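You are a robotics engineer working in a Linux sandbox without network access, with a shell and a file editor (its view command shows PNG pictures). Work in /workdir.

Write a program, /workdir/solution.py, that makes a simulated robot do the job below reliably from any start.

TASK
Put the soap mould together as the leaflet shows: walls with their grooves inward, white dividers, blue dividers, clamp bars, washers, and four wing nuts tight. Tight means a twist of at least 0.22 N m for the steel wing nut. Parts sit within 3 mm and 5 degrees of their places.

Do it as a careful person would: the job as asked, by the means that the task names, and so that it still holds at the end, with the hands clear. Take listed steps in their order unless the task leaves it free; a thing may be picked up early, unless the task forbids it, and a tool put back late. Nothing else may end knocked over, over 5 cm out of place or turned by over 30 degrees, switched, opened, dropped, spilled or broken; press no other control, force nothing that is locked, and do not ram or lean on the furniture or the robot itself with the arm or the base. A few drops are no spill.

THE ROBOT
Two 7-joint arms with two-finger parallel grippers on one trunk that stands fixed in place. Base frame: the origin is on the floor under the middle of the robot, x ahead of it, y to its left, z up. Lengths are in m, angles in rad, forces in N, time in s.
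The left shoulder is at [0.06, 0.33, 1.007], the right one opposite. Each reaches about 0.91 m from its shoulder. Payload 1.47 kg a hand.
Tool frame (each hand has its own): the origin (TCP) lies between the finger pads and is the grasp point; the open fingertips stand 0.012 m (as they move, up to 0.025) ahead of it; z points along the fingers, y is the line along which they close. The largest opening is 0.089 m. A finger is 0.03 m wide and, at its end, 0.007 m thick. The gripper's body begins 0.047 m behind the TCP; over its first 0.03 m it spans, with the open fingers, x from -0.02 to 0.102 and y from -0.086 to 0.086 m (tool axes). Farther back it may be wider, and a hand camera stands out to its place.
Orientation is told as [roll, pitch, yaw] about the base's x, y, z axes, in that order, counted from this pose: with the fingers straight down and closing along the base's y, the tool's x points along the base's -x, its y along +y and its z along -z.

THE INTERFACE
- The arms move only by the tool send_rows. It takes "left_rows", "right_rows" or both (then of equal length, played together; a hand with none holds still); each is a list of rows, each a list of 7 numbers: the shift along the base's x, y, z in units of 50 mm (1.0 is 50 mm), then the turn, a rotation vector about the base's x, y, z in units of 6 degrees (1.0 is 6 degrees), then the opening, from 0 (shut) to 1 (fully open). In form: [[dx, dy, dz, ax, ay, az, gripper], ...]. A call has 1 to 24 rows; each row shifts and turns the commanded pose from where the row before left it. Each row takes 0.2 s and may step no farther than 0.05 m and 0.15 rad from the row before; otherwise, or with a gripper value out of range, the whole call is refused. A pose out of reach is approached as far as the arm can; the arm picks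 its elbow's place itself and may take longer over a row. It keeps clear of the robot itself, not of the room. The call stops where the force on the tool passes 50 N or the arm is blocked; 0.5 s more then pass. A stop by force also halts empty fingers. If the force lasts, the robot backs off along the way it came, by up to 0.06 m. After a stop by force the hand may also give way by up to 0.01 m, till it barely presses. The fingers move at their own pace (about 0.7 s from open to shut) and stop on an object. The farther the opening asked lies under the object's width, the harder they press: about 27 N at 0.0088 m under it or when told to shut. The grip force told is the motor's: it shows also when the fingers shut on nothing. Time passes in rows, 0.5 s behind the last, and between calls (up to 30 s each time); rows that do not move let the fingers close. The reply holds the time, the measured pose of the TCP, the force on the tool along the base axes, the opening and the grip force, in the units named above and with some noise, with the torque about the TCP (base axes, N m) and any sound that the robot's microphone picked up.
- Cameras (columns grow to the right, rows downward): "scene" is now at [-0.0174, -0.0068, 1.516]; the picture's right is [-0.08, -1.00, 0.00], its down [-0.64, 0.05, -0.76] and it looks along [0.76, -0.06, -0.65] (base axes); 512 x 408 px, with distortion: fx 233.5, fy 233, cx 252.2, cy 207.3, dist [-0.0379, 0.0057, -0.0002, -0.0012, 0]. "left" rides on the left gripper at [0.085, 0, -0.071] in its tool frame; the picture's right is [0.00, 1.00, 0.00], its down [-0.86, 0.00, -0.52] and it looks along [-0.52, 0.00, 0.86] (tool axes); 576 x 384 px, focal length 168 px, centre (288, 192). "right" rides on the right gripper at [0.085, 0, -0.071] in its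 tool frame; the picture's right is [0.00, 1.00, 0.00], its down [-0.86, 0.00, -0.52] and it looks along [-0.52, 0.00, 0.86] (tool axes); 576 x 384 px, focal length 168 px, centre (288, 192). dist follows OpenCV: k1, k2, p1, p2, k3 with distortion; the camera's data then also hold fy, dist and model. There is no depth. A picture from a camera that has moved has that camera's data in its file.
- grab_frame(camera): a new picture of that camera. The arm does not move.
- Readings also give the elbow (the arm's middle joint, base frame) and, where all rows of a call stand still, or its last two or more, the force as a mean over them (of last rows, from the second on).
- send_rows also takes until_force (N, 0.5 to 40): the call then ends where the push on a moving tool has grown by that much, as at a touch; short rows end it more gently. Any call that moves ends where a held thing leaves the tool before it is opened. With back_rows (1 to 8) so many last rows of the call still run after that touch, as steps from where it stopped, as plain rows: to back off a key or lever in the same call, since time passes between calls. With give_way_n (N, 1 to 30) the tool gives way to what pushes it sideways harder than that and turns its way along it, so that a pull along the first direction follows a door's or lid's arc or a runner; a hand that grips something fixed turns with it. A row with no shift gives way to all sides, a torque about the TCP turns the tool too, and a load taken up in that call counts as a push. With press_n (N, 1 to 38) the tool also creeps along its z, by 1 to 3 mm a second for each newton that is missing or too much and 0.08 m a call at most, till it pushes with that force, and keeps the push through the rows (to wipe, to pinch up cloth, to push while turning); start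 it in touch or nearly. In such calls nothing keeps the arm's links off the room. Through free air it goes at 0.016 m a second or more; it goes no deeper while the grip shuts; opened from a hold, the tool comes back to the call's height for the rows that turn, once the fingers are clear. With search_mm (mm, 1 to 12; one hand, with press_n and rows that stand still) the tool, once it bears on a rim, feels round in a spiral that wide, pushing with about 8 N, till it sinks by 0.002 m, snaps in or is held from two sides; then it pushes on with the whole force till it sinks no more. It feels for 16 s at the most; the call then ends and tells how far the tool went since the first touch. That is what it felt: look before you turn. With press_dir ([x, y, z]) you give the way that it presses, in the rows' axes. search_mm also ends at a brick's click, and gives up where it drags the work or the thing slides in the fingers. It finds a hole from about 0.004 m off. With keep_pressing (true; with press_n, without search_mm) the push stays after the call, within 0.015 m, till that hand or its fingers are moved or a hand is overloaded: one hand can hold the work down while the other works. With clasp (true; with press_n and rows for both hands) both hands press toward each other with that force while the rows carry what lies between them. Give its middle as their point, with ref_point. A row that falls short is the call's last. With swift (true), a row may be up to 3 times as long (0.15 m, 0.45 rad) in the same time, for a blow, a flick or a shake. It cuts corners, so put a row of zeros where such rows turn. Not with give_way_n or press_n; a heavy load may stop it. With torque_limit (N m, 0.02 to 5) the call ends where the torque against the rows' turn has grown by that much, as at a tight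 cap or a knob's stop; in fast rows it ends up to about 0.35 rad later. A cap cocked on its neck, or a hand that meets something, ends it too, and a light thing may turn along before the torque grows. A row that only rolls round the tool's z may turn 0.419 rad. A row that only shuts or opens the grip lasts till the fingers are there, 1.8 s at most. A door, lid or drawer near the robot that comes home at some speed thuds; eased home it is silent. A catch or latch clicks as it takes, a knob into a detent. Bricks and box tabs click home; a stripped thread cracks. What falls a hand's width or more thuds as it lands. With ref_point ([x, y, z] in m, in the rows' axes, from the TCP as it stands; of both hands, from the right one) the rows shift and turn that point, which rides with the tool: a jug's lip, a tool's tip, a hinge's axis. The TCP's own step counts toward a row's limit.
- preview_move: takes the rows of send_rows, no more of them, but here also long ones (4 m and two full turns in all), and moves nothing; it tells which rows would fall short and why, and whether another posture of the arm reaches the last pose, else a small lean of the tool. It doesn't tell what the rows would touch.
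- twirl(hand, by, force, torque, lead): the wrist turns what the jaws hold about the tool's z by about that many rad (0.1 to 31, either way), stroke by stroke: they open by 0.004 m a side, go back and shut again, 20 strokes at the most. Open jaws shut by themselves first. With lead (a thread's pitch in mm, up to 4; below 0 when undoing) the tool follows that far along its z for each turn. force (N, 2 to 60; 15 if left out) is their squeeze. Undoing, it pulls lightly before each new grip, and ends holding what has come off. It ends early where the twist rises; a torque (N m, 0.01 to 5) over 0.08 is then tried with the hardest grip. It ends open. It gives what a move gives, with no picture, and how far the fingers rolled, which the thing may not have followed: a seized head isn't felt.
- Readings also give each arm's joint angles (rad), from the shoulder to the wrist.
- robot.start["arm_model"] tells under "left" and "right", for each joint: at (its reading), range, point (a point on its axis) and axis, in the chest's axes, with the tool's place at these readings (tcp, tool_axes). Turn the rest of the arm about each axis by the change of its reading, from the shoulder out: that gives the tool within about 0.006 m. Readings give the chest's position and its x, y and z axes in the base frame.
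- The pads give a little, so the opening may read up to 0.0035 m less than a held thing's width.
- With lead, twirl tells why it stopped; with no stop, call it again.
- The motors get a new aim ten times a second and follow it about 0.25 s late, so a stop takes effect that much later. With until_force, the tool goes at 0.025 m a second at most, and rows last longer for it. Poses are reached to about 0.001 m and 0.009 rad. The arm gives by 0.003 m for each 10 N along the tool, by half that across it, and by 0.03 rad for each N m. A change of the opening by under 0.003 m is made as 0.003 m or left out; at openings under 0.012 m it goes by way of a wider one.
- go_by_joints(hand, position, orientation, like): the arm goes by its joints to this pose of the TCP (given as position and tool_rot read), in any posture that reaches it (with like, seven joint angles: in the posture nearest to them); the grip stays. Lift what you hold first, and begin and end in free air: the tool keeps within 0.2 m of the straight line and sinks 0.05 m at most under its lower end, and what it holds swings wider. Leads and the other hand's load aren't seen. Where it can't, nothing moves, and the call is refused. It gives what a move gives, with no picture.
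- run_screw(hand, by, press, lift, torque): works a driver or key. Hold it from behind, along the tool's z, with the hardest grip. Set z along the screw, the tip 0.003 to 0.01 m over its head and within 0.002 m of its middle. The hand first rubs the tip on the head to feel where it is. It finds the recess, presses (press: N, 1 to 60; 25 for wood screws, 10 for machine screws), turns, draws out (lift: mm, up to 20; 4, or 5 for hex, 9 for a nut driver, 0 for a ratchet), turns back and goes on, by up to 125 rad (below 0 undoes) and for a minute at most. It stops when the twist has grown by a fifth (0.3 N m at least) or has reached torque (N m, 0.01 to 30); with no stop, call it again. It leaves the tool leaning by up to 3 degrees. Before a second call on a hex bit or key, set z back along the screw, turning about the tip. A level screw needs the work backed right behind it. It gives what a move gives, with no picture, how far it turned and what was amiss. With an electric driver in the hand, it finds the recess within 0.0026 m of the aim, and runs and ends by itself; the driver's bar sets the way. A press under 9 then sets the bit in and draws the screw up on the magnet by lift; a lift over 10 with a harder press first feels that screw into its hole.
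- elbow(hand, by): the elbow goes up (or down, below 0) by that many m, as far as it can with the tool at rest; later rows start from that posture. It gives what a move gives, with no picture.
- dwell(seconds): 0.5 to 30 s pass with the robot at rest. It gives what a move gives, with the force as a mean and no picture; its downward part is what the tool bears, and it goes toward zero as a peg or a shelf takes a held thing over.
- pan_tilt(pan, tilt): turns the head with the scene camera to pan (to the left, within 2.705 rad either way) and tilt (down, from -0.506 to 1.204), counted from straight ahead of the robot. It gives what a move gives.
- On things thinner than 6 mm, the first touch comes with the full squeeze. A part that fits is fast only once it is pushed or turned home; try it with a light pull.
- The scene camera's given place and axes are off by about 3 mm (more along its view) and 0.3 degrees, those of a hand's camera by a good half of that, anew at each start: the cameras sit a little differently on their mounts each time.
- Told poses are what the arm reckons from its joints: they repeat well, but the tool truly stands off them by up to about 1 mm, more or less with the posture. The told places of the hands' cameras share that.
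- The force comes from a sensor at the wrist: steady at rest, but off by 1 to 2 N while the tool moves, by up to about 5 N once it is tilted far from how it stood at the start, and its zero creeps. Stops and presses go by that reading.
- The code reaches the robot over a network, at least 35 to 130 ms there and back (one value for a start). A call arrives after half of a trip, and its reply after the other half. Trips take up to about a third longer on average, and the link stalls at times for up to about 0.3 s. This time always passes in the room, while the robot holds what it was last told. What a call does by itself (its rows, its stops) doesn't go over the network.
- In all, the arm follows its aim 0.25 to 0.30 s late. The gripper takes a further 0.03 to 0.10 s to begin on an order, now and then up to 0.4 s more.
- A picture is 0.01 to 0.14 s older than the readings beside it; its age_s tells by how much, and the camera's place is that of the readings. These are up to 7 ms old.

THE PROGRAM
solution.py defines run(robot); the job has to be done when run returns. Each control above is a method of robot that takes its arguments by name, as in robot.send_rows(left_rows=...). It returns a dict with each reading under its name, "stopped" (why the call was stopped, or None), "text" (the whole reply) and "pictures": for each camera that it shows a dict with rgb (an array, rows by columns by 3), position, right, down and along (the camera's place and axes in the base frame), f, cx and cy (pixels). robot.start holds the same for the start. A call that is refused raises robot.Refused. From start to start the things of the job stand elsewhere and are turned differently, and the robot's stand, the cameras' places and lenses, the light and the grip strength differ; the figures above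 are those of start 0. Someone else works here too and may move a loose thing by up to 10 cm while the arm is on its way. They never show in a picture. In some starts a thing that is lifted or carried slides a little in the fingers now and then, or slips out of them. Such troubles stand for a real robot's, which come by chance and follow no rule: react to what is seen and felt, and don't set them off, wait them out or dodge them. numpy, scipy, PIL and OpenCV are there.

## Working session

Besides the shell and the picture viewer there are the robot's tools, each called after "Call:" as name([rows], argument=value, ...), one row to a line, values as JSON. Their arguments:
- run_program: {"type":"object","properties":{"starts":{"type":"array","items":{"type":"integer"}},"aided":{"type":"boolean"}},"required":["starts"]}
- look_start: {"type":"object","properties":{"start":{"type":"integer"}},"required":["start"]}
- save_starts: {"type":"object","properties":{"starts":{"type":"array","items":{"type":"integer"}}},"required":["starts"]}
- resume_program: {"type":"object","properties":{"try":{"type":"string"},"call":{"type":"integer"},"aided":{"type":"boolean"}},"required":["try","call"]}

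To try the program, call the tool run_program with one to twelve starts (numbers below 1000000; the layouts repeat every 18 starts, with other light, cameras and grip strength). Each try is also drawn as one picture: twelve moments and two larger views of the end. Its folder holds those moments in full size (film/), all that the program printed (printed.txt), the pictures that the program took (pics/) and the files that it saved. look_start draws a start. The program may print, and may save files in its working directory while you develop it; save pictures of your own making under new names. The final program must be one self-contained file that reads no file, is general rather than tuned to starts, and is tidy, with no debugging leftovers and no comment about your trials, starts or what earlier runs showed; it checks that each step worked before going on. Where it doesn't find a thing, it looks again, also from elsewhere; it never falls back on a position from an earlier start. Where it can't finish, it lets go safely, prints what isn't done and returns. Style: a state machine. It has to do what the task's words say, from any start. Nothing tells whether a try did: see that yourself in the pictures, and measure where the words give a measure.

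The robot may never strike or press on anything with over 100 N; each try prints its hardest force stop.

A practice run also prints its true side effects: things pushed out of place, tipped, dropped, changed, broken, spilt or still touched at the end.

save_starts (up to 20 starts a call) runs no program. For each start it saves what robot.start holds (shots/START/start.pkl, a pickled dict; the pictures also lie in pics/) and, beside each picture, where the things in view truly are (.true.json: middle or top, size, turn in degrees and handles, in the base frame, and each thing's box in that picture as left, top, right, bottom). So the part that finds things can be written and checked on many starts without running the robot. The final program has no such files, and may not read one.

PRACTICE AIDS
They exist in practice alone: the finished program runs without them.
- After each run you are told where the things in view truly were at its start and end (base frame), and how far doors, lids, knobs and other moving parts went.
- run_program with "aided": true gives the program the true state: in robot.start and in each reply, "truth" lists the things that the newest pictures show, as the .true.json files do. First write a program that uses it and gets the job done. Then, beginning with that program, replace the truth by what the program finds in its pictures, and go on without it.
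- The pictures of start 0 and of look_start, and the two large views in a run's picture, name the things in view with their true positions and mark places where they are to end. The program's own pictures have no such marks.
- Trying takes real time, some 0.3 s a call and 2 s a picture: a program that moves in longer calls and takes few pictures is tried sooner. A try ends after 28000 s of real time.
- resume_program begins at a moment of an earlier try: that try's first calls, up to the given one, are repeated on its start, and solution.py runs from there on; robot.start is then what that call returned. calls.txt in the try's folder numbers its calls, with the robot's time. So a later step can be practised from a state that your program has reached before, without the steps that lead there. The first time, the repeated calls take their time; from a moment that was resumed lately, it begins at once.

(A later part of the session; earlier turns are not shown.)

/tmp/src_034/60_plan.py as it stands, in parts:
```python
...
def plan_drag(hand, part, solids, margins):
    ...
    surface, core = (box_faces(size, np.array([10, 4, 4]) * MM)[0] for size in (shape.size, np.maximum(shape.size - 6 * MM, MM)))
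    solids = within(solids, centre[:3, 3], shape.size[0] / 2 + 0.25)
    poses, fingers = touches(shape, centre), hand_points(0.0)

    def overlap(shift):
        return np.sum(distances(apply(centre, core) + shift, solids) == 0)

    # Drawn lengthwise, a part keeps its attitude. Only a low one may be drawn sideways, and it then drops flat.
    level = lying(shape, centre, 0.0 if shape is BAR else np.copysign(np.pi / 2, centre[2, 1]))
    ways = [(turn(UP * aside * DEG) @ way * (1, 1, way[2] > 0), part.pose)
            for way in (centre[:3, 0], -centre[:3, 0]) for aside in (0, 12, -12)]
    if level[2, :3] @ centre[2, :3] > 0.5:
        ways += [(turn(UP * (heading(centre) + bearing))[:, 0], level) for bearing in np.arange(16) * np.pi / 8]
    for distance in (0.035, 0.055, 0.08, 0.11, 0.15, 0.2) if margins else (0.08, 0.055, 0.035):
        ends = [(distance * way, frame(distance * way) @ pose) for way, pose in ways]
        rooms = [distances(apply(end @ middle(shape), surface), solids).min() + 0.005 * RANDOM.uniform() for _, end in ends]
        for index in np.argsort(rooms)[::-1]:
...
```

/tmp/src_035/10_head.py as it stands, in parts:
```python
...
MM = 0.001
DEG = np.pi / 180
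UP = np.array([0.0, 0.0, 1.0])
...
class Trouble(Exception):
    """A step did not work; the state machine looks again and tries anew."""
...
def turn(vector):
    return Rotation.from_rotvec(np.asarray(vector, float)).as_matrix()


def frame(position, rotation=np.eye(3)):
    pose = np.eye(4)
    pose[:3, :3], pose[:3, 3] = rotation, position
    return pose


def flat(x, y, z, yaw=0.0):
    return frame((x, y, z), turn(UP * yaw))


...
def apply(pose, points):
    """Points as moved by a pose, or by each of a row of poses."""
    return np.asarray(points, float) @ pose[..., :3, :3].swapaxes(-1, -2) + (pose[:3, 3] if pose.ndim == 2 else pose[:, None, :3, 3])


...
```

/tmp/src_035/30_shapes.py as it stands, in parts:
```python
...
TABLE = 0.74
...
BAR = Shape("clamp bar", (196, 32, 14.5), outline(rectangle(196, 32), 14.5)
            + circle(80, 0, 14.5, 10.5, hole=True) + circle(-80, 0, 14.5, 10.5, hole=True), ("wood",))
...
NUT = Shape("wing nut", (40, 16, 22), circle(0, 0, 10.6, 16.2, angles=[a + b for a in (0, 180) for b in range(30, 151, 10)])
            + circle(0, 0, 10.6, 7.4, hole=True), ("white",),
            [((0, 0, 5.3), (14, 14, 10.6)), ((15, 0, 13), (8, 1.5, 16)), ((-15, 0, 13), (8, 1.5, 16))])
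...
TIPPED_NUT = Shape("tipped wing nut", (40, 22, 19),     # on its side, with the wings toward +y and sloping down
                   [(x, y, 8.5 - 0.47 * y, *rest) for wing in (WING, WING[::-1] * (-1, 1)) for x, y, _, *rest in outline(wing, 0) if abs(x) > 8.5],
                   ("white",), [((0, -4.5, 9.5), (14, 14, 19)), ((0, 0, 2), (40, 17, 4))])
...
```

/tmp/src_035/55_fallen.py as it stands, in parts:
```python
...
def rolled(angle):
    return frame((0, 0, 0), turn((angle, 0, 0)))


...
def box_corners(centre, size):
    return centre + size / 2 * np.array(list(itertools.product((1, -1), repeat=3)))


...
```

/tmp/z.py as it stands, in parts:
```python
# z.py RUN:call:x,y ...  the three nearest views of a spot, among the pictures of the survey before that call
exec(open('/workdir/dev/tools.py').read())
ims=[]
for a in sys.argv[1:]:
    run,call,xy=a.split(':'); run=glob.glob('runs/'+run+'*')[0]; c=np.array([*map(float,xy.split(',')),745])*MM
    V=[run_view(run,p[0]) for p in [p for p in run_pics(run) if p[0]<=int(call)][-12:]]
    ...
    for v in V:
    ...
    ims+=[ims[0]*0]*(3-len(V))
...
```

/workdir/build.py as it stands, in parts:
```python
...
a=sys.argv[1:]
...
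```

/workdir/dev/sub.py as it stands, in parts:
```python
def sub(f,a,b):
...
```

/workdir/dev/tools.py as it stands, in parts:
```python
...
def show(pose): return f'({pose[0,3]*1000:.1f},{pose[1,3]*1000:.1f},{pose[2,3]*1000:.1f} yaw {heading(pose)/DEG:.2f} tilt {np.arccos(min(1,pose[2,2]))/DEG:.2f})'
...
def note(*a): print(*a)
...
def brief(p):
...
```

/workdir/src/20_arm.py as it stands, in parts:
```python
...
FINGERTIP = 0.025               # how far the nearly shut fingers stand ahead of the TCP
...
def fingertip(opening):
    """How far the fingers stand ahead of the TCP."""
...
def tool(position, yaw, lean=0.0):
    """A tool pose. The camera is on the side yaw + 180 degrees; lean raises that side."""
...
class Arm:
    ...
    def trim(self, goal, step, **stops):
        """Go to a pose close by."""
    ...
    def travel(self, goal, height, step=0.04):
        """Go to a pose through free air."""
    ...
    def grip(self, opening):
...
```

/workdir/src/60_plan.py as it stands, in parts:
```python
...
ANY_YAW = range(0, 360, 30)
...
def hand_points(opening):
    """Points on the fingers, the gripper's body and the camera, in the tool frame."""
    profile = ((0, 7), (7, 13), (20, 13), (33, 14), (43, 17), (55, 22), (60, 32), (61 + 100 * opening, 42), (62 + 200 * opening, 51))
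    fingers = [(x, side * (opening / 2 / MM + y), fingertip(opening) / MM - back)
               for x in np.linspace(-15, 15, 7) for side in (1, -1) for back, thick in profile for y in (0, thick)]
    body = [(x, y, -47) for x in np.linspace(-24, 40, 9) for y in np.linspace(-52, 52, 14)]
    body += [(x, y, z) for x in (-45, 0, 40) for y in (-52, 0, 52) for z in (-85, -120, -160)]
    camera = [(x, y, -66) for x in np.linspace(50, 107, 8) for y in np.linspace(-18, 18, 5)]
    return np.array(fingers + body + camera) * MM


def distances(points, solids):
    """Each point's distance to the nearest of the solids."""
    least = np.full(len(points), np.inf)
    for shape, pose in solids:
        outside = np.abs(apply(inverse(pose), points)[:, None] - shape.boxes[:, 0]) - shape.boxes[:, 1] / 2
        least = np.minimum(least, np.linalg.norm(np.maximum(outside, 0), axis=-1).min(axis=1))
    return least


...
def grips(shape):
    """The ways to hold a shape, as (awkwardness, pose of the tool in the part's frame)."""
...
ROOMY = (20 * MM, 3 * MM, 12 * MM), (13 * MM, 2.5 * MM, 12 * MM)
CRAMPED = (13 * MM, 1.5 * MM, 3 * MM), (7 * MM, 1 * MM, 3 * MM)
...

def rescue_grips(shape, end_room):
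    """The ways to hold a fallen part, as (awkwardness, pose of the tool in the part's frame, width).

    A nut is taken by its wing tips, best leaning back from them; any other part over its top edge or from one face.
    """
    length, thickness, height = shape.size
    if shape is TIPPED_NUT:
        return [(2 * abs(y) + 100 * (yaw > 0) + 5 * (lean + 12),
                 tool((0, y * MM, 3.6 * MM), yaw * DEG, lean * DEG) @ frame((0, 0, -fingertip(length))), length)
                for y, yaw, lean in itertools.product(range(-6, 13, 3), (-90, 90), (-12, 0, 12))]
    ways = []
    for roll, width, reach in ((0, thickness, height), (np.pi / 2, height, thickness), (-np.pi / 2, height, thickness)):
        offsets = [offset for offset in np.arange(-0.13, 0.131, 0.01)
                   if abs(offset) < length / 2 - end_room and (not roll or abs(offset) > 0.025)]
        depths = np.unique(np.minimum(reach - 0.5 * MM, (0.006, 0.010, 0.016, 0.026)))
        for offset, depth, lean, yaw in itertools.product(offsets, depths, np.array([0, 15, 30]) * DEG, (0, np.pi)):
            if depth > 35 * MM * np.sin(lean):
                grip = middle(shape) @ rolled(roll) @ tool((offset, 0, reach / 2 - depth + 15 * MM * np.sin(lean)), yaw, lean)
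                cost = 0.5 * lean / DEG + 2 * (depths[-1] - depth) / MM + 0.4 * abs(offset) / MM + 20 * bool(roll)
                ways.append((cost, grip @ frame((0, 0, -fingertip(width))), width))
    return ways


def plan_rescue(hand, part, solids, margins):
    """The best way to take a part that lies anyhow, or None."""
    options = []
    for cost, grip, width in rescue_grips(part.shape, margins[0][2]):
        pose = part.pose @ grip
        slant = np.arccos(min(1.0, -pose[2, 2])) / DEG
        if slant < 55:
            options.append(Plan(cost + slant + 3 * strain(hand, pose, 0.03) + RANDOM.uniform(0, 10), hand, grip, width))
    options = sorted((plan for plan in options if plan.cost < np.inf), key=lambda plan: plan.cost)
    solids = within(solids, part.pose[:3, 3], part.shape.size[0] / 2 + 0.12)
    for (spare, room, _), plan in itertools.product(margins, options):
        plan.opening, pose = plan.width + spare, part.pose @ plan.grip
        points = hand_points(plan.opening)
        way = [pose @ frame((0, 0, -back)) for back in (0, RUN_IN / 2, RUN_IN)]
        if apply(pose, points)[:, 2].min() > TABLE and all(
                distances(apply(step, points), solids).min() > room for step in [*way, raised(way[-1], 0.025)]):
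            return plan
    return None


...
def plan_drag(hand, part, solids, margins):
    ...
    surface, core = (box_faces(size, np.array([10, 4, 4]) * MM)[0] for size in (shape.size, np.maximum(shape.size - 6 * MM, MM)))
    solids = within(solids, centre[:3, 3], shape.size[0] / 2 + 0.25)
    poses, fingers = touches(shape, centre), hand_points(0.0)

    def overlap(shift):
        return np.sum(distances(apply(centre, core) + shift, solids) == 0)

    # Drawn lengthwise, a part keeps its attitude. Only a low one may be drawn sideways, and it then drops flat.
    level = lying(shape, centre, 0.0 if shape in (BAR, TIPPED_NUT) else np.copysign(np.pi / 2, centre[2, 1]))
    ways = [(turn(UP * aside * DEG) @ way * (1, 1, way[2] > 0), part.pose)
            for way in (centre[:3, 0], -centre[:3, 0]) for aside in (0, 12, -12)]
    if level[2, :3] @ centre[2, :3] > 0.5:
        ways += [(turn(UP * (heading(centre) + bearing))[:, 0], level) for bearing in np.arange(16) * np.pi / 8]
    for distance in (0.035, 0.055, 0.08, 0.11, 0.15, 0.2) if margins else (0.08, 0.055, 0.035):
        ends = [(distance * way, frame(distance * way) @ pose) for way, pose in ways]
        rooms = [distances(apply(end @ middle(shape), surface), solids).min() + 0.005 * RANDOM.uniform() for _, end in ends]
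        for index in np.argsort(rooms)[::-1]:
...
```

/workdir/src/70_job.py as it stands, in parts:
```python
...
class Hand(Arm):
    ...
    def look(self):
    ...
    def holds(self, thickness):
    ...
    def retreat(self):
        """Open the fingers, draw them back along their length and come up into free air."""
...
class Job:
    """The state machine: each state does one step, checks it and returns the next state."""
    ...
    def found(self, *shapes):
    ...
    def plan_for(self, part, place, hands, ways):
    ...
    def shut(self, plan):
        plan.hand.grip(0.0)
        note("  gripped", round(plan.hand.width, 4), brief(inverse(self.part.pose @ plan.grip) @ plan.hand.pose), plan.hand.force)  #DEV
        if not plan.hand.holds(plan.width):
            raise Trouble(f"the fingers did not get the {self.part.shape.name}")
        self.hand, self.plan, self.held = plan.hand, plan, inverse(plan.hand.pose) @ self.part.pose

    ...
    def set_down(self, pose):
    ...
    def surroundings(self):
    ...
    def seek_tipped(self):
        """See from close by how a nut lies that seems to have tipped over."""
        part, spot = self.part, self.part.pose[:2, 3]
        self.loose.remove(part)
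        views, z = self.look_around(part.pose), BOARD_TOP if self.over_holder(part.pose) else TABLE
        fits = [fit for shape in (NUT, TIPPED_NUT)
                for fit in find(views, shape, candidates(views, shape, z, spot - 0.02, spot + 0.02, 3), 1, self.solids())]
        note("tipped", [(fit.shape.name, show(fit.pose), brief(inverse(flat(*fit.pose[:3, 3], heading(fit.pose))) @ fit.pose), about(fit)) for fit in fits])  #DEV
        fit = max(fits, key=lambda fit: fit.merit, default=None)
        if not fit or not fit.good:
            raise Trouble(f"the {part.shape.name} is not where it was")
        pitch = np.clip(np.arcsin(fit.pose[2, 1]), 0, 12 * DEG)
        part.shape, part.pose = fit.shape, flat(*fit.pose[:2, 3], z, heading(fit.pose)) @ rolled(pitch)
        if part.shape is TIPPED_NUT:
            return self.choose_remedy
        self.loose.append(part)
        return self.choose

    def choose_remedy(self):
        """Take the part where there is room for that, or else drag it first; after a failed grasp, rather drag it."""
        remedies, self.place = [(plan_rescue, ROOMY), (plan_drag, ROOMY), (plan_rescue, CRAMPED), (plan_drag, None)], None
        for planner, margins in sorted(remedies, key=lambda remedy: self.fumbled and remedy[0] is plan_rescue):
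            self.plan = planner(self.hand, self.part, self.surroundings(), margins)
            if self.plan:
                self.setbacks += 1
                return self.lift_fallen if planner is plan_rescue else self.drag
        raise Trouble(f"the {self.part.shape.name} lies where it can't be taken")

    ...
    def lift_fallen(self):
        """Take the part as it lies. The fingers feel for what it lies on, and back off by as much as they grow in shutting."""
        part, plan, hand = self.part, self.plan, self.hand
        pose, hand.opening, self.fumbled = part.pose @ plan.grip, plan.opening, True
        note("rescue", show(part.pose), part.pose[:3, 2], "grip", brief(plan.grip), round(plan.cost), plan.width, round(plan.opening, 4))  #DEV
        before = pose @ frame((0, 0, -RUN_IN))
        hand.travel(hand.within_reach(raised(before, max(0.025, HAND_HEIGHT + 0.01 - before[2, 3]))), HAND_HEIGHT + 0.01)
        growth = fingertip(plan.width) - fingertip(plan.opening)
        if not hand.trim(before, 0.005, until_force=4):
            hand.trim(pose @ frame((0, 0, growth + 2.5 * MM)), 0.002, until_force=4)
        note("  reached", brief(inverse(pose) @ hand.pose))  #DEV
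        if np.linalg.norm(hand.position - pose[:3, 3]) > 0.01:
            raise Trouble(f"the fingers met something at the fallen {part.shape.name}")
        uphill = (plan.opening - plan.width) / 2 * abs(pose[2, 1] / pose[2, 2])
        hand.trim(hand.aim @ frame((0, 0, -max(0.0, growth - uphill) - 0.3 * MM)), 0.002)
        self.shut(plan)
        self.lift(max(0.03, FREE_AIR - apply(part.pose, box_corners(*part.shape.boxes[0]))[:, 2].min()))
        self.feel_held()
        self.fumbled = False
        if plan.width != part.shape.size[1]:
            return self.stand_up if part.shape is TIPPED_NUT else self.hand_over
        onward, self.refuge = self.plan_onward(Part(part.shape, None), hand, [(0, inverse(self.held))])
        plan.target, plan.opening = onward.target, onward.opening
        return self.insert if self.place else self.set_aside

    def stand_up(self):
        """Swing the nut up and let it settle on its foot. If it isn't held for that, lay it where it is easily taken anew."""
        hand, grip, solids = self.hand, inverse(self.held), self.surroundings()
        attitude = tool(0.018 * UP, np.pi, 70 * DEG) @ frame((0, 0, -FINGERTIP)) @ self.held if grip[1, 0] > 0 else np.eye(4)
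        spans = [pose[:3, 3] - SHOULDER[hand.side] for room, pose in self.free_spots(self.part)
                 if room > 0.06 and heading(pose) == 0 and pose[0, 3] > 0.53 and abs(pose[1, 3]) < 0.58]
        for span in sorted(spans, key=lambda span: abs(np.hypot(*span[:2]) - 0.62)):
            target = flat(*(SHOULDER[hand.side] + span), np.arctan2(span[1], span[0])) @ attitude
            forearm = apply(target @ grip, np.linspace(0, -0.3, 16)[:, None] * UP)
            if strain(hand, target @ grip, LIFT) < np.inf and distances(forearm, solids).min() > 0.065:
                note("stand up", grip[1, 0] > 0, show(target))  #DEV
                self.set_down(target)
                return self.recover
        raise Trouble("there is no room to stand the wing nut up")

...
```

```bash
cd /workdir; grep -E "tipped|stand up|rescue|TROUBLE|DROP|set down|reached|found wing|pick wing|seen|gripped|drag" runs/036_start75/log.txt | cut -c1-330 | head -64
```

```text
[436 784s] pick wing nut (477.0,-320.4,748.0 134.00) right grip <0.0,0.0,27.0 r 0.0,180.0,0.00> to (452.8,106.0,828.1 -121.36) 2.0 0.029
[438 786s]   seen <-0.0,0.1,0.0 r 0.0,0.0,-0.00>  m=0.98 n=44
[440 788s]   seen <0.0,-0.3,0.0 r 0.0,0.0,0.00>  m=0.98 n=41
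[442 791s]   gripped 0.016 <0.8,-0.3,0.5 r -0.2,-0.0,0.10> [0.0, 0.0, 0.9]
[444 796s] DROP (507.8,-259.4,849.9 -82.52)
[445 797s] TROUBLE dropped on purpose
[472 828s] found wing nut 4 of 4 ['(535.2,-260.6,748.0 134.00) m=0.96 n=254', '(477.3,-260.4,748.0 134.00) m=0.96 n=187', '(507.1,-270.6,748.0 110.00) m=0.96 n=279', '(535.0,-320.7,748.0 134.00) m=0.96 n=335']
[472 828s] pick wing nut (477.3,-260.4,748.0 134.00) right grip <0.0,0.0,27.0 r 0.0,180.0,0.00> to (612.2,101.9,828.1 -151.26) 8.3 0.029
[474 846s]   seen <0.0,0.0,0.0 r 0.0,0.0,-0.00>  m=0.98 n=44
[476 848s]   seen <-0.1,0.0,0.0 r 0.0,0.0,-0.00>  m=0.98 n=41
[477 849s] TROUBLE the fingers met something at the wing nut
[507 883s] found wing nut 4 of 4 ['(510.5,-277.2,748.0 112.00) m=0.97 n=265', '(538.7,-266.9,748.0 134.00) m=0.96 n=255', '(480.9,-266.9,748.0 -46.00) m=0.95 n=227', '(538.9,-327.0,748.0 -46.00) m=0.95 n=336']
[507 883s] pick wing nut (480.9,-266.9,748.0 -46.00) right grip <0.0,0.0,27.0 r 180.0,-0.0,0.00> to (447.0,-130.5,828.1 28.73) 2.0 0.029
[509 900s]   seen <0.5,-0.2,0.0 r 0.0,0.0,-0.00>  m=0.98 n=44
[511 902s]   seen <-0.1,-0.1,0.0 r 0.0,0.0,0.00>  m=0.98 n=41
[513 906s]   gripped 0.004 <-0.1,0.4,0.6 r 0.2,-0.0,-0.07> [0.2, -0.1, 0.8]
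[513 906s] TROUBLE the fingers did not get the wing nut
[540 936s] found wing nut 4 of 4 ['(521.5,-296.1,748.0 86.00) m=0.96 n=292', '(553.7,-285.4,748.0 134.00) m=0.95 n=316', '(496.9,-284.4,748.0 134.00) m=0.94 n=240', '(552.4,-345.3,748.0 134.00) m=0.92 n=318']
[540 936s] pick wing nut (553.7,-285.4,748.0 134.00) right grip <0.0,0.0,31.0 r 0.0,180.0,0.00> to (612.3,101.9,828.1 -151.29) 24.6 0.02315
[542 953s]   seen <0.0,0.0,0.0 r 0.0,0.0,0.00>  m=0.98 n=44
[544 955s]   seen <-0.4,0.0,0.0 r 0.0,0.0,0.00>  m=0.98 n=41
[546 958s]   gripped 0.016 <0.4,0.2,0.4 r 0.2,-0.0,-0.07> [0.2, 0.0, 0.7]
[548 964s] DROP (475.9,-352.0,850.1 65.74)
[549 966s] TROUBLE dropped on purpose
[578 1001s] found wing nut 3 of 4 ['(521.5,-296.4,748.0 84.00) m=0.97 n=286', '(552.4,-345.5,748.0 134.00) m=0.96 n=318', '(496.9,-284.6,748.0 136.00) m=0.94 n=242']
[578 1001s] found tipped wing nut 1 of 1 ['(450.9,-337.2,740.7 100.13) m=0.68 n=140']
[578 1001s] STATE seek_tipped
[588 1032s] tipped [('tipped wing nut', '(450.1,-338.0,739.6 95.25)', '<0.0,0.0,0.0 r 12.6,7.9,-0.87>', ' m=0.77 n=182')]
[588 1032s] rescue (450.1,-338.0,740.0 95.25) [0.21, 0.02, 0.98] grip <-0.0,-2.0,27.1 r -121.0,121.0,12.71> 132 0.04 0.06
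[591 1045s]   reached <0.1,0.9,0.8 r 0.0,0.3,-0.15>
[593 1048s]   gripped 0.0212 <-0.2,1.2,-6.4 r 0.4,-0.0,-0.31> [-1.9, -0.4, 10.5]
[593 1048s] TROUBLE the fingers did not get the tipped wing nut
[622 1082s] found wing nut 3 of 4 ['(521.4,-296.1,748.0 86.00) m=0.98 n=285', '(496.8,-284.2,748.0 134.00) m=0.96 n=290', '(552.4,-345.2,748.0 132.00) m=0.93 n=335']
[622 1082s] found tipped wing nut 1 of 1 ['(440.9,-333.3,740.6 36.75) m=0.70 n=167']
[622 1082s] STATE seek_tipped
[632 1112s] tipped [('tipped wing nut', '(439.3,-332.6,740.6 30.47)', '<0.0,0.0,0.0 r 9.8,10.9,-0.94>', ' m=0.82 n=179')]
[632 1112s] rescue (439.3,-332.6,740.0 30.47) [0.09, -0.14, 0.99] grip <-0.0,14.0,27.1 r 121.0,121.0,-12.71> 40 0.04 0.053
[635 1128s]   reached <0.5,-1.1,3.4 r -0.0,-0.2,-0.12>
[637 1130s]   gripped 0.0264 <0.3,-1.6,-3.3 r -0.3,-0.6,-0.06> [-7.4, -2.7, 17.5]
[637 1130s] TROUBLE the fingers did not get the tipped wing nut
[668 1169s] found wing nut 3 of 4 ['(521.4,-296.3,748.0 86.00) m=0.97 n=288', '(496.8,-284.5,748.0 134.00) m=0.93 n=237', '(552.3,-345.2,748.0 134.00) m=0.92 n=321']
[668 1169s] found tipped wing nut 1 of 1 ['(444.3,-326.3,739.5 -34.77) m=0.73 n=146']
[668 1169s] STATE seek_tipped
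[678 1200s] tipped [('tipped wing nut', '(444.1,-326.9,739.6 -32.93)', '<0.0,0.0,0.0 r 7.1,7.7,-0.47>', ' m=0.74 n=177')]
[678 1200s] STATE drag
[678 1200s] drag (442.9,-328.9,784.6 -32.93) [41.82, -195.58, 0.0]
[714 1260s] found wing nut 3 of 4 ['(521.4,-296.3,748.0 84.00) m=0.98 n=283', '(552.4,-345.5,748.0 132.00) m=0.97 n=291', '(496.8,-284.6,748.0 134.00) m=0.96 n=276']
[714 1260s] found tipped wing nut 1 of 1 ['(445.3,-327.0,739.5 -31.07) m=0.79 n=169']
[714 1260s] STATE seek_tipped
[724 1290s] tipped [('tipped wing nut', '(445.2,-327.5,739.6 -30.18)', '<0.0,0.0,0.0 r 8.0,9.8,-0.68>', ' m=0.76 n=176')]
[724 1290s] STATE drag
[724 1290s] drag (443.9,-329.7,784.6 -30.18) [51.16, -193.35, 0.0]
[762 1350s] found wing nut 4 of 4 ['(521.4,-296.1,748.0 86.00) m=0.98 n=279', '(496.8,-284.4,748.0 132.00) m=0.96 n=293', '(552.4,-345.3,748.0 134.00) m=0.94 n=334', '(442.0,-325.9,740.0 70.00) m=0.51 n=182']
[762 1350s] pick wing nut (442.0,-325.9,740.0 70.00) right grip <0.0,0.0,27.0 r 180.0,-0.0,0.00> to (612.2,101.8,828.1 28.73) 8.8 0.029
[764 1367s]   seen <2.5,-0.4,0.0 r 0.0,0.0,-0.00>  m=0.51 n=44
[766 1369s]   seen <0.7,0.7,0.0 r 0.0,0.0,0.00>  m=0.57 n=41
[767 1371s] TROUBLE the fingers met something at the wing nut
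[795 1404s] found wing nut 3 of 4 ['(521.4,-296.2,748.0 84.00) m=0.95 n=285', '(496.8,-284.5,748.0 134.00) m=0.94 n=241', '(552.4,-345.3,748.0 134.00) m=0.90 n=324']
[795 1404s] found tipped wing nut 1 of 1 ['(448.4,-319.6,738.9 -37.98) m=0.80 n=160']
[795 1404s] STATE seek_tipped
[805 1434s] tipped [('tipped wing nut', '(448.3,-319.7,740.5 -38.29)', '<0.0,0.0,0.0 r -3.7,3.5,0.11>', ' m=0.73 n=179')]
[805 1434s] TROUBLE the tipped wing nut lies where it can't be taken
[834 1469s] found wing nut 3 of 4 ['(521.5,-296.1,748.0 86.00) m=0.96 n=287', '(497.0,-284.3,748.0 134.00) m=0.94 n=277', '(552.3,-345.2,748.0 132.00) m=0.93 n=291']
[834 1469s] found tipped wing nut 1 of 1 ['(448.2,-319.7,738.7 -37.78) m=0.72 n=172']
```

```bash
cd /workdir && grep -E "touched" runs/036_start75/log.txt; grep -E "^(67[9]|68[0-5]) " runs/036_start75/trace.txt | cut -c1-620; python /tmp/z.py 036_start75:578:450,-338 036_start75:668:444,-327 036_start75:795:448,-320
```

```text
[681 1212s]   touched <-0.9,-0.1,5.2 r 0.0,0.3,-0.01>
[727 1302s]   touched <0.2,0.8,5.2 r 0.2,0.1,0.22>
679 send_rows {'right_rows': 6} => time: 1203.4 | left_position: [0.4508, 0.4609, 0.9696] | left_tool_rot: [-0.003, 0.0, -3.135] | left_contact_force: [-0.7, 0.0, -0.4] | left_ft_torque: [0.0, -0.1, -0.02] | left_width: 0.0888 | left_gripper_force: 0.0 | left_joint angles: [0.14, -0.211, -0.433, 2.238, -0.103, 1.098, -0.232] | left_elbow: [0.048, 0.354, 1.303] | right_position: [0.4419, -0.329, 0.8993] | right_tool_rot: [0.0, 0.005, 2.567] | right_contact_force: [0.2, 0.3, 0.7] | right_ft_torque: [-0.01, 0.0, 0.0] | right_width: 0.0 | right_gripper_force: 22.7 | right_joint angles: [0.628, -0.251, -0.609, 2.464, 
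680 send_rows {'right_rows': 18, 'until_force': 3} => time: 1207.6 | left_position: [0.4508, 0.4609, 0.9696] | left_tool_rot: [-0.003, 0.002, -3.135] | left_contact_force: [-0.6, 0.1, -0.3] | left_ft_torque: [0.0, -0.09, -0.03] | left_width: 0.0888 | left_gripper_force: 0.1 | left_joint angles: [0.14, -0.213, -0.433, 2.238, -0.103, 1.096, -0.232] | left_elbow: [0.048, 0.354, 1.303] | right_position: [0.4418, -0.3282, 0.8152] | right_tool_rot: [0.0, 0.005, 2.567] | right_contact_force: [0.0, 0.4, 0.9] | right_ft_torque: [-0.03, -0.02, 0.01] | right_width: 0.0 | right_gripper_force: 22.9 | right_joint angles: [0.64
681 send_rows {'right_rows': 20, 'until_force': 3} => time: 1212.4 | left_position: [0.4507, 0.4609, 0.9696] | left_tool_rot: [-0.003, 0.002, -3.135] | left_contact_force: [-0.5, 0.0, -0.6] | left_ft_torque: [0.01, -0.08, -0.03] | left_width: 0.0888 | left_gripper_force: 0.1 | left_joint angles: [0.14, -0.211, -0.433, 2.238, -0.103, 1.098, -0.232] | left_elbow: [0.048, 0.354, 1.303] | right_position: [0.4422, -0.3283, 0.7794] | right_tool_rot: [0.0, 0.005, 2.567] | right_contact_force: [-0.3, 0.4, 1.1] | right_ft_torque: [-0.03, -0.02, 0.01] | right_width: 0.0 | right_gripper_force: 22.9 | right_joint angles: [0.
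682 send_rows {'right_rows': 24, 'press_n': 4, 'press_dir': [0, 0, -1], 'until_force': 15} => time: 1217.8 | left_position: [0.4507, 0.461, 0.9696] | left_tool_rot: [-0.003, 0.002, -3.135] | left_contact_force: [-0.8, 0.0, -0.3] | left_ft_torque: [0.01, -0.12, -0.02] | left_width: 0.0888 | left_gripper_force: 0.0 | left_joint angles: [0.14, -0.211, -0.433, 2.238, -0.103, 1.098, -0.232] | left_elbow: [0.048, 0.354, 1.303] | right_position: [0.4612, -0.4223, 0.7642] | right_tool_rot: [-0.002, 0.002, 2.567] | right_contact_force: [-1.7, 1.8, 4.0] | right_ft_torque: [0.0, 0.05, 0.0] | right_width: 0.0 | right_gripper
683 send_rows {'right_rows': 24, 'press_n': 4, 'press_dir': [0, 0, -1], 'until_force': 15} => time: 1223.2 | left_position: [0.4507, 0.4609, 0.9696] | left_tool_rot: [-0.003, 0.002, -3.135] | left_contact_force: [-0.6, -0.1, -0.3] | left_ft_torque: [0.03, -0.1, -0.02] | left_width: 0.0888 | left_gripper_force: 0.0 | left_joint angles: [0.138, -0.211, -0.433, 2.238, -0.103, 1.098, -0.232] | left_elbow: [0.048, 0.354, 1.303] | right_position: [0.4805, -0.5162, 0.7642] | right_tool_rot: [0.0, 0.004, 2.566] | right_contact_force: [-0.2, 0.3, 1.4] | right_ft_torque: [-0.06, -0.02, 0.0] | right_width: 0.0 | right_gripp
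684 send_rows {'right_rows': 2, 'press_n': 4, 'press_dir': [0, 0, -1], 'until_force': 15} => time: 1224.2 | left_position: [0.4506, 0.461, 0.9696] | left_tool_rot: [-0.003, 0.002, -3.135] | left_contact_force: [-0.8, -0.1, -0.2] | left_ft_torque: [0.02, -0.11, -0.02] | left_width: 0.0888 | left_gripper_force: 0.0 | left_joint angles: [0.14, -0.213, -0.433, 2.238, -0.103, 1.098, -0.232] | left_elbow: [0.048, 0.354, 1.303] | right_position: [0.4823, -0.522, 0.7642] | right_tool_rot: [-0.002, 0.0, 2.567] | right_contact_force: [-1.9, 3.8, 7.2] | right_ft_torque: [0.03, 0.07, 0.0] | right_width: 0.0 | right_gripper_f
685 send_rows {'right_rows': 6} => time: 1226.0 | left_position: [0.4508, 0.4609, 0.9696] | left_tool_rot: [-0.003, 0.0, -3.135] | left_contact_force: [-0.7, 0.0, -0.2] | left_ft_torque: [0.02, -0.11, -0.02] | left_width: 0.0888 | left_gripper_force: 0.1 | left_joint angles: [0.138, -0.211, -0.433, 2.238, -0.103, 1.098, -0.232] | left_elbow: [0.048, 0.354, 1.303] | right_position: [0.4825, -0.5235, 0.8246] | right_tool_rot: [-0.002, 0.002, 2.567] | right_contact_force: [0.0, 0.5, 0.6] | right_ft_torque: [-0.05, -0.03, 0.0] | right_width: 0.0 | right_gripper_force: 23.1 | right_joint angles: [0.216, 0.25, -0.654, 
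```

View /tmp/a.png

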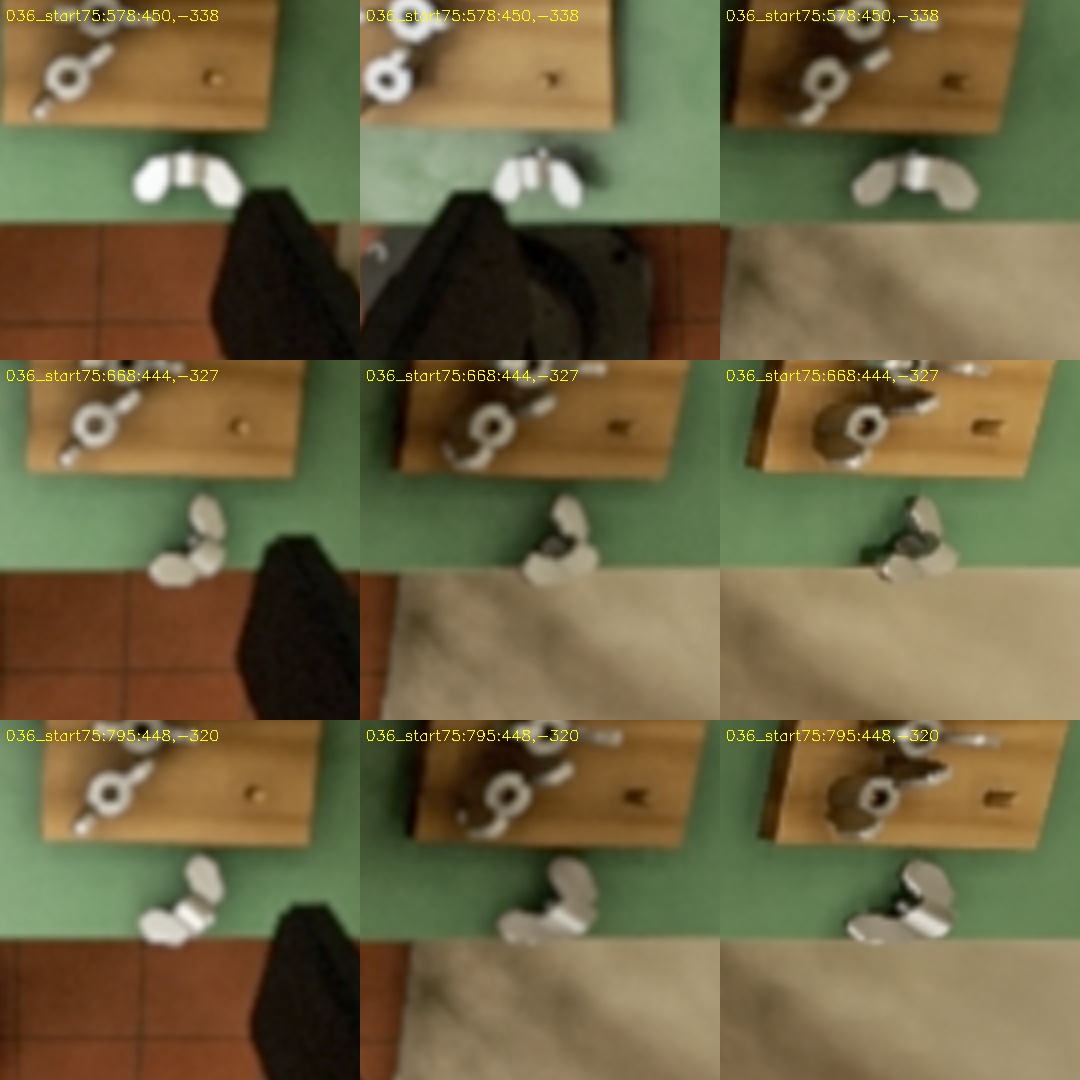

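```bash
cd /workdir && python - <<'E'
exec(open('dev/sub.py').read())
sub('src/60_plan.py',"for back, thick in profile for y in (0, thick)]","for back, thick in profile for y in (0, thick / 2, thick)]")
sub('src/60_plan.py',"- shape.boxes[:, 0]) - shape.boxes[:, 1] / 2\n","- shape.boxes[:, 0]) - np.maximum(shape.boxes[:, 1], 4 * MM) / 2\n")
s=open('src/60_plan.py').read()
a=s.index('def rescue_grips'); b=s.index('    ways = []\n    for roll, width, reach')
s=s[:a]+'''def tipped_grips():
    """The ways to hold a tipped nut: by its wing tips, leaning back from them, or else across any way that there is room."""
    ways = [(0, tool((0, 0, 4.5 * MM), -np.pi / 2, -12 * DEG), TIPPED_NUT.size[0])]
    for yaw in np.array(ANY_YAW) * DEG:
        across = turn(UP * yaw)[:, 1]
        extent = np.vstack([TIPPED_NUT.points, box_corners(*TIPPED_NUT.boxes[0])]) @ across
        ways.append((100, tool(across * (extent.min() + extent.max()) / 2 + 4.5 * MM * UP, yaw), np.ptp(extent)))
    return [(cost, grip @ frame((0, 0, -fingertip(width))), width) for cost, grip, width in ways]


def rescue_grips(shape, end_room):
    """The ways to hold a fallen part, over its top edge or from one face, as (awkwardness, tool pose in the part's frame, width)."""
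    if shape is TIPPED_NUT:
        return tipped_grips()
    length, thickness, height = shape.size
'''+s[b:]
s=s.replace("0.0 if shape in (BAR, TIPPED_NUT) else","0.0 if shape is BAR else")
open('src/60_plan.py','w').write(s)

sub('src/70_job.py','''        if not plan.hand.holds(plan.width):
            raise Trouble(f"the fingers did not get the {self.part.shape.name}")
        self.hand, self.plan''','''        if self.part.shape is TIPPED_NUT:       # it may have turned between the fingers
            plan.width = max(plan.hand.width + MM, 0.01)
        if not plan.hand.holds(plan.width):
            raise Trouble(f"the fingers did not get the {self.part.shape.name}")
        self.hand, self.plan''')
sub('src/70_job.py','''        remedies, self.place = [(plan_rescue, ROOMY), (plan_drag, ROOMY), (plan_rescue, CRAMPED), (plan_drag, None)], None
        for planner, margins in sorted(remedies, key=lambda remedy: self.fumbled and remedy[0] is plan_rescue):
            self.plan = planner(self.hand, self.part, self.surroundings(), margins)
''','''        remedies, self.place = [(plan_rescue, ROOMY), (plan_drag, ROOMY), (plan_rescue, CRAMPED), (plan_drag, None)], None
        if self.part.shape.small:       # too small to drag
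            remedies = remedies[::2]
        for planner, margins in sorted(remedies, key=lambda remedy: self.fumbled and remedy[0] is plan_rescue):
            self.plan = planner(self.hand, self.part, self.surroundings(), margins)
''')
sub('src/70_job.py',"hand.trim(pose @ frame((0, 0, growth + 2.5 * MM)), 0.002, until_force=4)","hand.trim(pose @ frame((0, 0, growth + (5.5 if part.shape.small else 2.5) * MM)), 0.002, until_force=4)")
sub('src/70_job.py',"        if np.linalg.norm(hand.position - pose[:3, 3]) > 0.01:","        if np.linalg.norm(hand.position - pose[:3, 3]) > 0.011:")
sub('src/70_job.py','''        if plan.width != part.shape.size[1]:
            return self.stand_up if part.shape is TIPPED_NUT else self.hand_over
''','''        if part.shape is TIPPED_NUT:
            return self.stand_up
        if plan.width != part.shape.size[1]:
            return self.hand_over
''')
sub('src/70_job.py','''        attitude = tool(0.018 * UP, np.pi, 70 * DEG) @ frame((0, 0, -FINGERTIP)) @ self.held if grip[1, 0] > 0 else np.eye(4)
''','''        by_tips = grip[1, 0] > 0.9 and hand.width > 0.035
        attitude = tool(0.018 * UP, np.pi, 70 * DEG * by_tips) @ frame((0, 0, -FINGERTIP + 0.018 * (not by_tips))) @ self.held
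        self.plan.opening = 0.06
''')
sub('src/70_job.py','''                note("stand up", grip[1, 0] > 0, show(target))  #DEV
                self.set_down(target)
                return self.recover
''','''                note("stand up", by_tips, show(target))  #DEV
                self.set_down(target)
                hand.look()  #DEV
                hand.retreat()
                self.loose.append(self.part)
                return self.seek_tipped
''')
sub('src/70_job.py',"spot - 0.02, spot + 0.02, 3)","spot - 0.03, spot + 0.03, 4)")
E
cat > dev/standnut.py <<'E'
# dev only: lays a nut on its side in the open, lets the program stand it up, and repeats
_drops = [0]
_R = np.random.default_rng(5)
PATIENCE = 6
def _choose(self):
    if not self.views: return self.survey
    tipped = self.found(TIPPED_NUT)
    if tipped:
        self.part = tipped[0]
        return self.seek_tipped
    note("NUTS", len(self.found(NUT)), [show(p.pose) for p in self.found(NUT)])
    if _drops[0] >= DROPS: raise SystemExit
    self.setbacks = 0
    self.place = self.places[-4]
    for part in sorted(self.found(NUT), key=lambda p: p.pose[2, 3] > TABLE):
        self.part, self.plan = part, self.plan_for(part, self.place, self.hands, grips(NUT))
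        if self.plan: return self.pick
    raise SystemExit
_choose.__name__ = "choose"
Job.choose = _choose
def _drop_insert(self):
    _drops[0] += 1
    hand = self.hand
    spot = np.array([0.60, -0.54, TABLE + 0.055])
    pose = tool(spot, np.pi + _R.uniform(-1.2, 1.2), 0) @ frame((0, 0, 0), turn((_R.choice([-1, 1]) * _R.uniform(0.6, 0.8), 0, 0))) @ frame((0, 0, 0), turn((0, _R.uniform(-0.3, 0.3), 0)))
    hand.travel(pose, 0.88)
    hand.grip(0.04)
    note("DROP", show(hand.aim))
    self.held = None
    hand.retreat()
    self.part.shape, self.part.pose = TIPPED_NUT, flat(*apply(pose, (0, 0, 0.03))[:2], TABLE)
    self.loose.append(self.part)
    return self.seek_tipped
_insert = Job.insert
def _either(self): return _drop_insert(self) if self.part.shape is NUT else _insert(self)
_either.__name__ = "insert"
Job.insert = _either
DROPS = 6
def run(robot):
    try: Job(robot).run()
    except SystemExit: print("test over")
E
python - <<'E'
exec(open('/workdir/dev/tools.py').read())
for c,g,w in tipped_grips(): print(c,brief(g),round(w*1000,1), round(g[1,0],2))
E
python build.py dev dev/standnut.py runs/031_start75 435 choose
```

```text
0 <-0.0,5.0,28.0 r 121.0,121.0,-12.71> 40.0 0.98
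100 <0.0,-1.8,29.5 r 0.0,180.0,0.00> 19.4 0.0
100 <-0.4,0.7,29.5 r 46.6,-173.9,-0.00> 28.6 -0.5
100 <-1.3,0.8,29.0 r 90.0,-155.9,-0.00> 35.8 -0.87
100 <0.0,0.0,28.7 r 127.3,-127.3,-0.00> 38.9 -1.0
100 <1.3,0.8,29.0 r 155.9,-90.0,0.00> 35.8 -0.87
100 <0.4,0.7,29.5 r 173.9,-46.6,0.00> 28.6 -0.5
100 <-0.0,-1.8,29.5 r 180.0,-0.0,0.00> 19.4 -0.0
100 <-0.4,0.7,29.5 r 173.9,46.6,0.00> 28.6 0.5
100 <-1.3,0.8,29.0 r 155.9,90.0,0.00> 35.8 0.87
100 <0.0,0.0,28.7 r 127.3,127.3,0.00> 38.9 1.0
100 <1.3,0.8,29.0 r 90.0,155.9,0.00> 35.8 0.87
100 <0.4,0.7,29.5 r 46.6,173.9,0.00> 28.6 0.5
2063 lines
```

```bash
cd /workdir && python - <<'E'
exec(open('dev/sub.py').read())
sub('src/60_plan.py','''def tipped_grips():
    """The ways to hold a tipped nut: by its wing tips, leaning back from them, or else across any way that there is room."""
    ways = [(0, tool((0, 0, 4.5 * MM), -np.pi / 2, -12 * DEG), TIPPED_NUT.size[0])]
''','''def tipped_grips(pose):
    """The ways to hold a tipped nut: by its wing tips, leaning back from them, or else from straight above at any yaw."""
    ways, level = [(0, tool(4.5 * MM * UP, -np.pi / 2, -12 * DEG), TIPPED_NUT.size[0])], rolled(-np.arcsin(pose[2, 1]))
''')
sub('src/60_plan.py',"ways.append((100, tool(across","ways.append((100, level @ tool(across")
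sub('src/60_plan.py','''    if shape is TIPPED_NUT:
        return tipped_grips()
''','')
sub('src/60_plan.py','''    for cost, grip, width in rescue_grips(part.shape, margins[0][2]):
''','''    for cost, grip, width in tipped_grips(part.pose) if part.shape is TIPPED_NUT else rescue_grips(part.shape, margins[0][2]):
''')
E
python build.py dev dev/standnut.py runs/031_start75 435 choose
```

```text
2061 lines
```

Call:
resume_program(try="031_start75", call=435)

```text
start 75: the program ran to its end; ended at 1280 s after 310 calls; force stops 0; side effects: none; picture: runs/037_start75/film.png
truly, at the start (base frame, m): mould base middle [0.742, -0.047, 0.789], turned -90.0 degrees; long mould wall middle [0.727, 0.161, 0.762], turned 176.0 degrees; short mould wall middle [0.731, 0.271, 0.762], turned 179.0 degrees; clamp bar middle [0.49, 0.004, 0.747], turned -94.0 degrees; long mould wall middle [0.655, 0.218, 0.762], turned 176.0 degrees; short mould wall middle [0.867, 0.323, 0.762], turned -169.0 degrees; clamp bar middle [0.568, -0.019, 0.747], turned -88.0 degrees; long white divider middle [0.745, -0.264, 0.775], turned -3.0 degrees; long white divider middle [0.743, -0.304, 0.775], turned -3.0 degrees; short blue divider middle [0.741, -0.344, 0.775], turned -3.0 degrees; short blue divider middle [0.739, -0.384, 0.775], turned -3.0 degrees; short blue divider middle [0.737, -0.424, 0.775], turned -3.0 degrees; thick washer middle [0.528, 0.343, 0.752], turned -76.0 degrees; thick washer middle [0.584, 0.358, 0.752], turned -76.0 degrees; thick washer middle [0.542, 0.285, 0.752], turned -76.0 degrees; thick washer middle [0.599, 0.299, 0.752], turned -76.0 degrees
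truly, at the end (base frame, m): mould base middle [0.531, -0.014, 0.789], turned -91.0 degrees; long mould wall middle [0.45, -0.012, 0.782], turned -91.0 degrees; short mould wall middle [0.529, -0.114, 0.782], turned -1.0 degrees; clamp bar middle [0.533, 0.103, 0.812], turned 179.0 degrees; long mould wall middle [0.612, -0.016, 0.782], turned 89.0 degrees; short mould wall middle [0.534, 0.086, 0.782], turned 179.0 degrees; clamp bar middle [0.527, -0.133, 0.812], turned 179.0 degrees; long white divider middle [0.507, -0.014, 0.787], turned 88.0 degrees; long white divider middle [0.555, -0.015, 0.787], turned 88.0 degrees; short blue divider middle [0.532, -0.014, 0.787], turned -1.0 degrees; short blue divider middle [0.533, 0.034, 0.787], turned -1.0 degrees; short blue divider middle [0.53, -0.062, 0.787], turned -1.0 degrees; thick washer middle [0.607, -0.134, 0.824], turned -100.0 degrees; thick washer middle [0.613, 0.102, 0.824], turned -106.0 degrees; thick washer middle [0.453, 0.105, 0.824], turned -106.0 degrees; thick washer middle [0.448, -0.13, 0.824], turned -136.0 degrees
Setback: the right arm stopped on its way: out of reach.
Setback: the tipped wing nut is not where it was.
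test over
```

```bash
cd /workdir; grep -E "tipped|stand up|rescue|TROUBLE|DROP|set down|reached|found wing|gripped|drag" runs/037_start75/log.txt | grep -v STATE | cut -c1-330 | head -80
```

```text
[460 809s] found wing nut 4 of 4 ['(535.3,-260.7,748.0 -46.00) m=0.98 n=249', '(535.1,-320.7,748.0 136.00) m=0.96 n=335', '(477.4,-260.4,748.0 134.00) m=0.96 n=185', '(477.1,-320.4,748.0 134.00) m=0.95 n=213']
[466 831s]   gripped 0.016 <0.1,0.5,0.6 r 0.2,-0.0,-0.01> [-0.2, -0.1, 1.0]
[469 839s] DROP (600.1,-540.2,795.0 37.18)
[481 851s] tipped [('tipped wing nut', '(644.7,-565.8,738.9 -85.67)', '<0.0,0.0,0.0 r 6.9,-1.6,0.10>', ' m=0.87 n=176')]
[481 851s] rescue (644.7,-565.8,740.0 -85.67) [-0.12, -0.01, 0.99] grip <-0.0,5.0,28.0 r 121.0,121.0,-12.71> 14 0.04 0.06
[485 865s]   reached <-1.0,-0.1,6.5 r -0.0,0.2,-0.00>
[487 868s]   gripped 0.0412 <-0.4,-0.0,3.5 r -0.0,0.2,-0.00> [0.1, -0.1, 0.8]
[488 871s] stand up True (640.3,-550.1,759.2 -110.77)
[490 878s]   set down None <0.1,-3.1,-0.1 r -0.0,-0.0,-0.04> [0.7, 0.5, 0.4]
[508 899s] tipped [('wing nut', '(624.2,-545.0,740.0 66.00)', '<0.0,0.0,0.0 r 0.0,0.0,-0.00>', ' m=1.00 n=219')]
[514 908s]   gripped 0.016 <0.1,0.5,-0.5 r -0.1,0.0,-0.10> [-0.1, 0.0, 0.8]
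[517 916s] DROP (600.0,-540.0,795.1 -59.41)
[529 929s] tipped [('wing nut', '(600.3,-536.5,740.0 114.00)', '<0.0,0.0,0.0 r 0.0,0.0,-0.00>', ' m=0.99 n=219')]
[535 937s]   gripped 0.016 <-0.4,-0.1,-0.1 r 0.1,0.0,0.04> [0.1, -0.1, 0.9]
[538 943s] DROP (600.1,-539.9,795.1 -58.75)
[550 956s] tipped [('wing nut', '(590.8,-561.1,740.0 38.00)', '<0.0,0.0,0.0 r 0.0,0.0,-0.00>', ' m=0.99 n=220')]
[558 966s]   gripped 0.016 <0.2,0.3,-0.1 r -0.0,-0.1,-0.02> [-0.1, 0.1, 0.9]
[561 973s] DROP (600.0,-540.0,795.1 -25.96)
[573 986s] tipped [('wing nut', '(598.6,-550.5,740.0 -30.00)', '<0.0,0.0,0.0 r 0.0,0.0,-0.00>', ' m=0.99 n=220')]
[581 998s]   gripped 0.016 <0.4,0.8,0.0 r 0.2,-0.1,0.11> [-0.1, 0.1, 0.9]
[583 1004s] TROUBLE the right arm stopped on its way: out of reach
[586 1014s]   set down None <1.6,0.7,-0.1 r -0.1,-0.3,0.11> [-2.1, 0.8, 6.8]
[613 1044s] found wing nut 4 of 4 ['(599.9,-552.0,740.0 -26.00) m=0.97 n=127', '(477.0,-320.3,748.0 136.00) m=0.96 n=215', '(477.3,-260.3,748.0 134.00) m=0.96 n=184', '(534.9,-320.5,748.0 134.00) m=0.94 n=335']
[619 1067s]   gripped 0.016 <-0.2,0.5,0.0 r 0.2,0.1,-0.01> [0.0, -0.1, 0.8]
[622 1074s] DROP (600.1,-539.7,795.1 23.07)
[634 1085s] tipped [('tipped wing nut', '(591.3,-508.6,739.9 -3.39)', '<0.0,0.0,0.0 r 11.6,8.8,-0.90>', ' m=0.79 n=182')]
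[634 1085s] rescue (591.3,-508.6,740.0 -3.39) [-0.01, -0.2, 0.98] grip <-0.0,5.0,28.0 r 121.0,121.0,-12.71> 12 0.04 0.06
[638 1100s]   reached <-0.7,0.2,7.7 r 0.1,-0.1,0.00>
[640 1103s]   gripped 0.0404 <-0.6,-0.2,4.3 r 0.0,-0.1,0.00> [0.1, 0.4, 3.0]
[641 1106s] stand up True (699.6,-530.0,759.8 -107.35)
[643 1114s]   set down out of reach <-0.6,29.2,3.5 r -0.6,0.2,0.08> [0.4, 0.4, 0.3]
[660 1132s] tipped []
[660 1132s] TROUBLE the tipped wing nut is not where it was
[684 1158s] found wing nut 3 of 4 ['(477.3,-260.5,748.0 136.00) m=0.99 n=196', '(476.9,-320.5,748.0 134.00) m=0.97 n=241', '(535.0,-320.9,748.0 136.00) m=0.94 n=334']
[684 1158s] found tipped wing nut 1 of 1 ['(658.8,-509.3,738.7 80.14) m=0.74 n=140']
[694 1188s] tipped [('tipped wing nut', '(656.6,-509.3,740.4 72.12)', '<0.0,0.0,0.0 r 12.5,8.1,-0.89>', ' m=0.75 n=181')]
[694 1188s] rescue (656.6,-509.3,740.0 72.12) [0.2, -0.06, 0.98] grip <1.3,6.8,28.2 r 146.7,-84.7,8.90> 107 0.035798116684476425 0.0558
[698 1202s]   reached <-0.6,-0.2,6.8 r -0.0,0.1,0.22>
[700 1204s]   gripped 0.02 <-0.0,-0.3,3.4 r -0.1,0.2,0.11> [0.9, 0.4, 1.7]
[701 1208s] stand up False (559.2,-571.6,739.4 34.47)
[703 1214s]   set down stopped in row 13 (right hand): the force on the tool changed by as much as was asked; the commanded pose now lies on the row's line, as far along as the tool got <0.6,0.3,0.3 r 0.1,0.0,-0.18> [0.0, 0.5, 0.5]
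[720 1233s] tipped [('tipped wing nut', '(556.7,-563.5,740.1 -36.02)', '<0.0,0.0,0.0 r 12.4,-7.3,0.80>', ' m=0.73 n=182')]
[720 1233s] rescue (556.7,-563.5,740.0 -36.02) [-0.12, -0.17, 0.98] grip <-0.0,5.0,28.0 r 121.0,121.0,-12.71> 12 0.04 0.06
[724 1247s]   reached <-0.3,1.2,7.7 r -0.0,0.3,0.20>
[726 1250s]   gripped 0.0404 <-0.1,1.1,4.4 r 0.1,0.2,0.20> [-0.6, 0.7, 3.5]
[727 1253s] stand up True (559.9,-568.8,759.3 -115.68)
[729 1262s]   set down None <0.3,-2.9,-1.9 r 0.0,0.0,-0.07> [1.2, 0.2, 1.7]
[745 1280s] tipped [('wing nut', '(549.7,-569.4,740.0 42.00)', '<0.0,0.0,0.0 r 0.0,0.0,-0.00>', ' m=0.99 n=219')]
```

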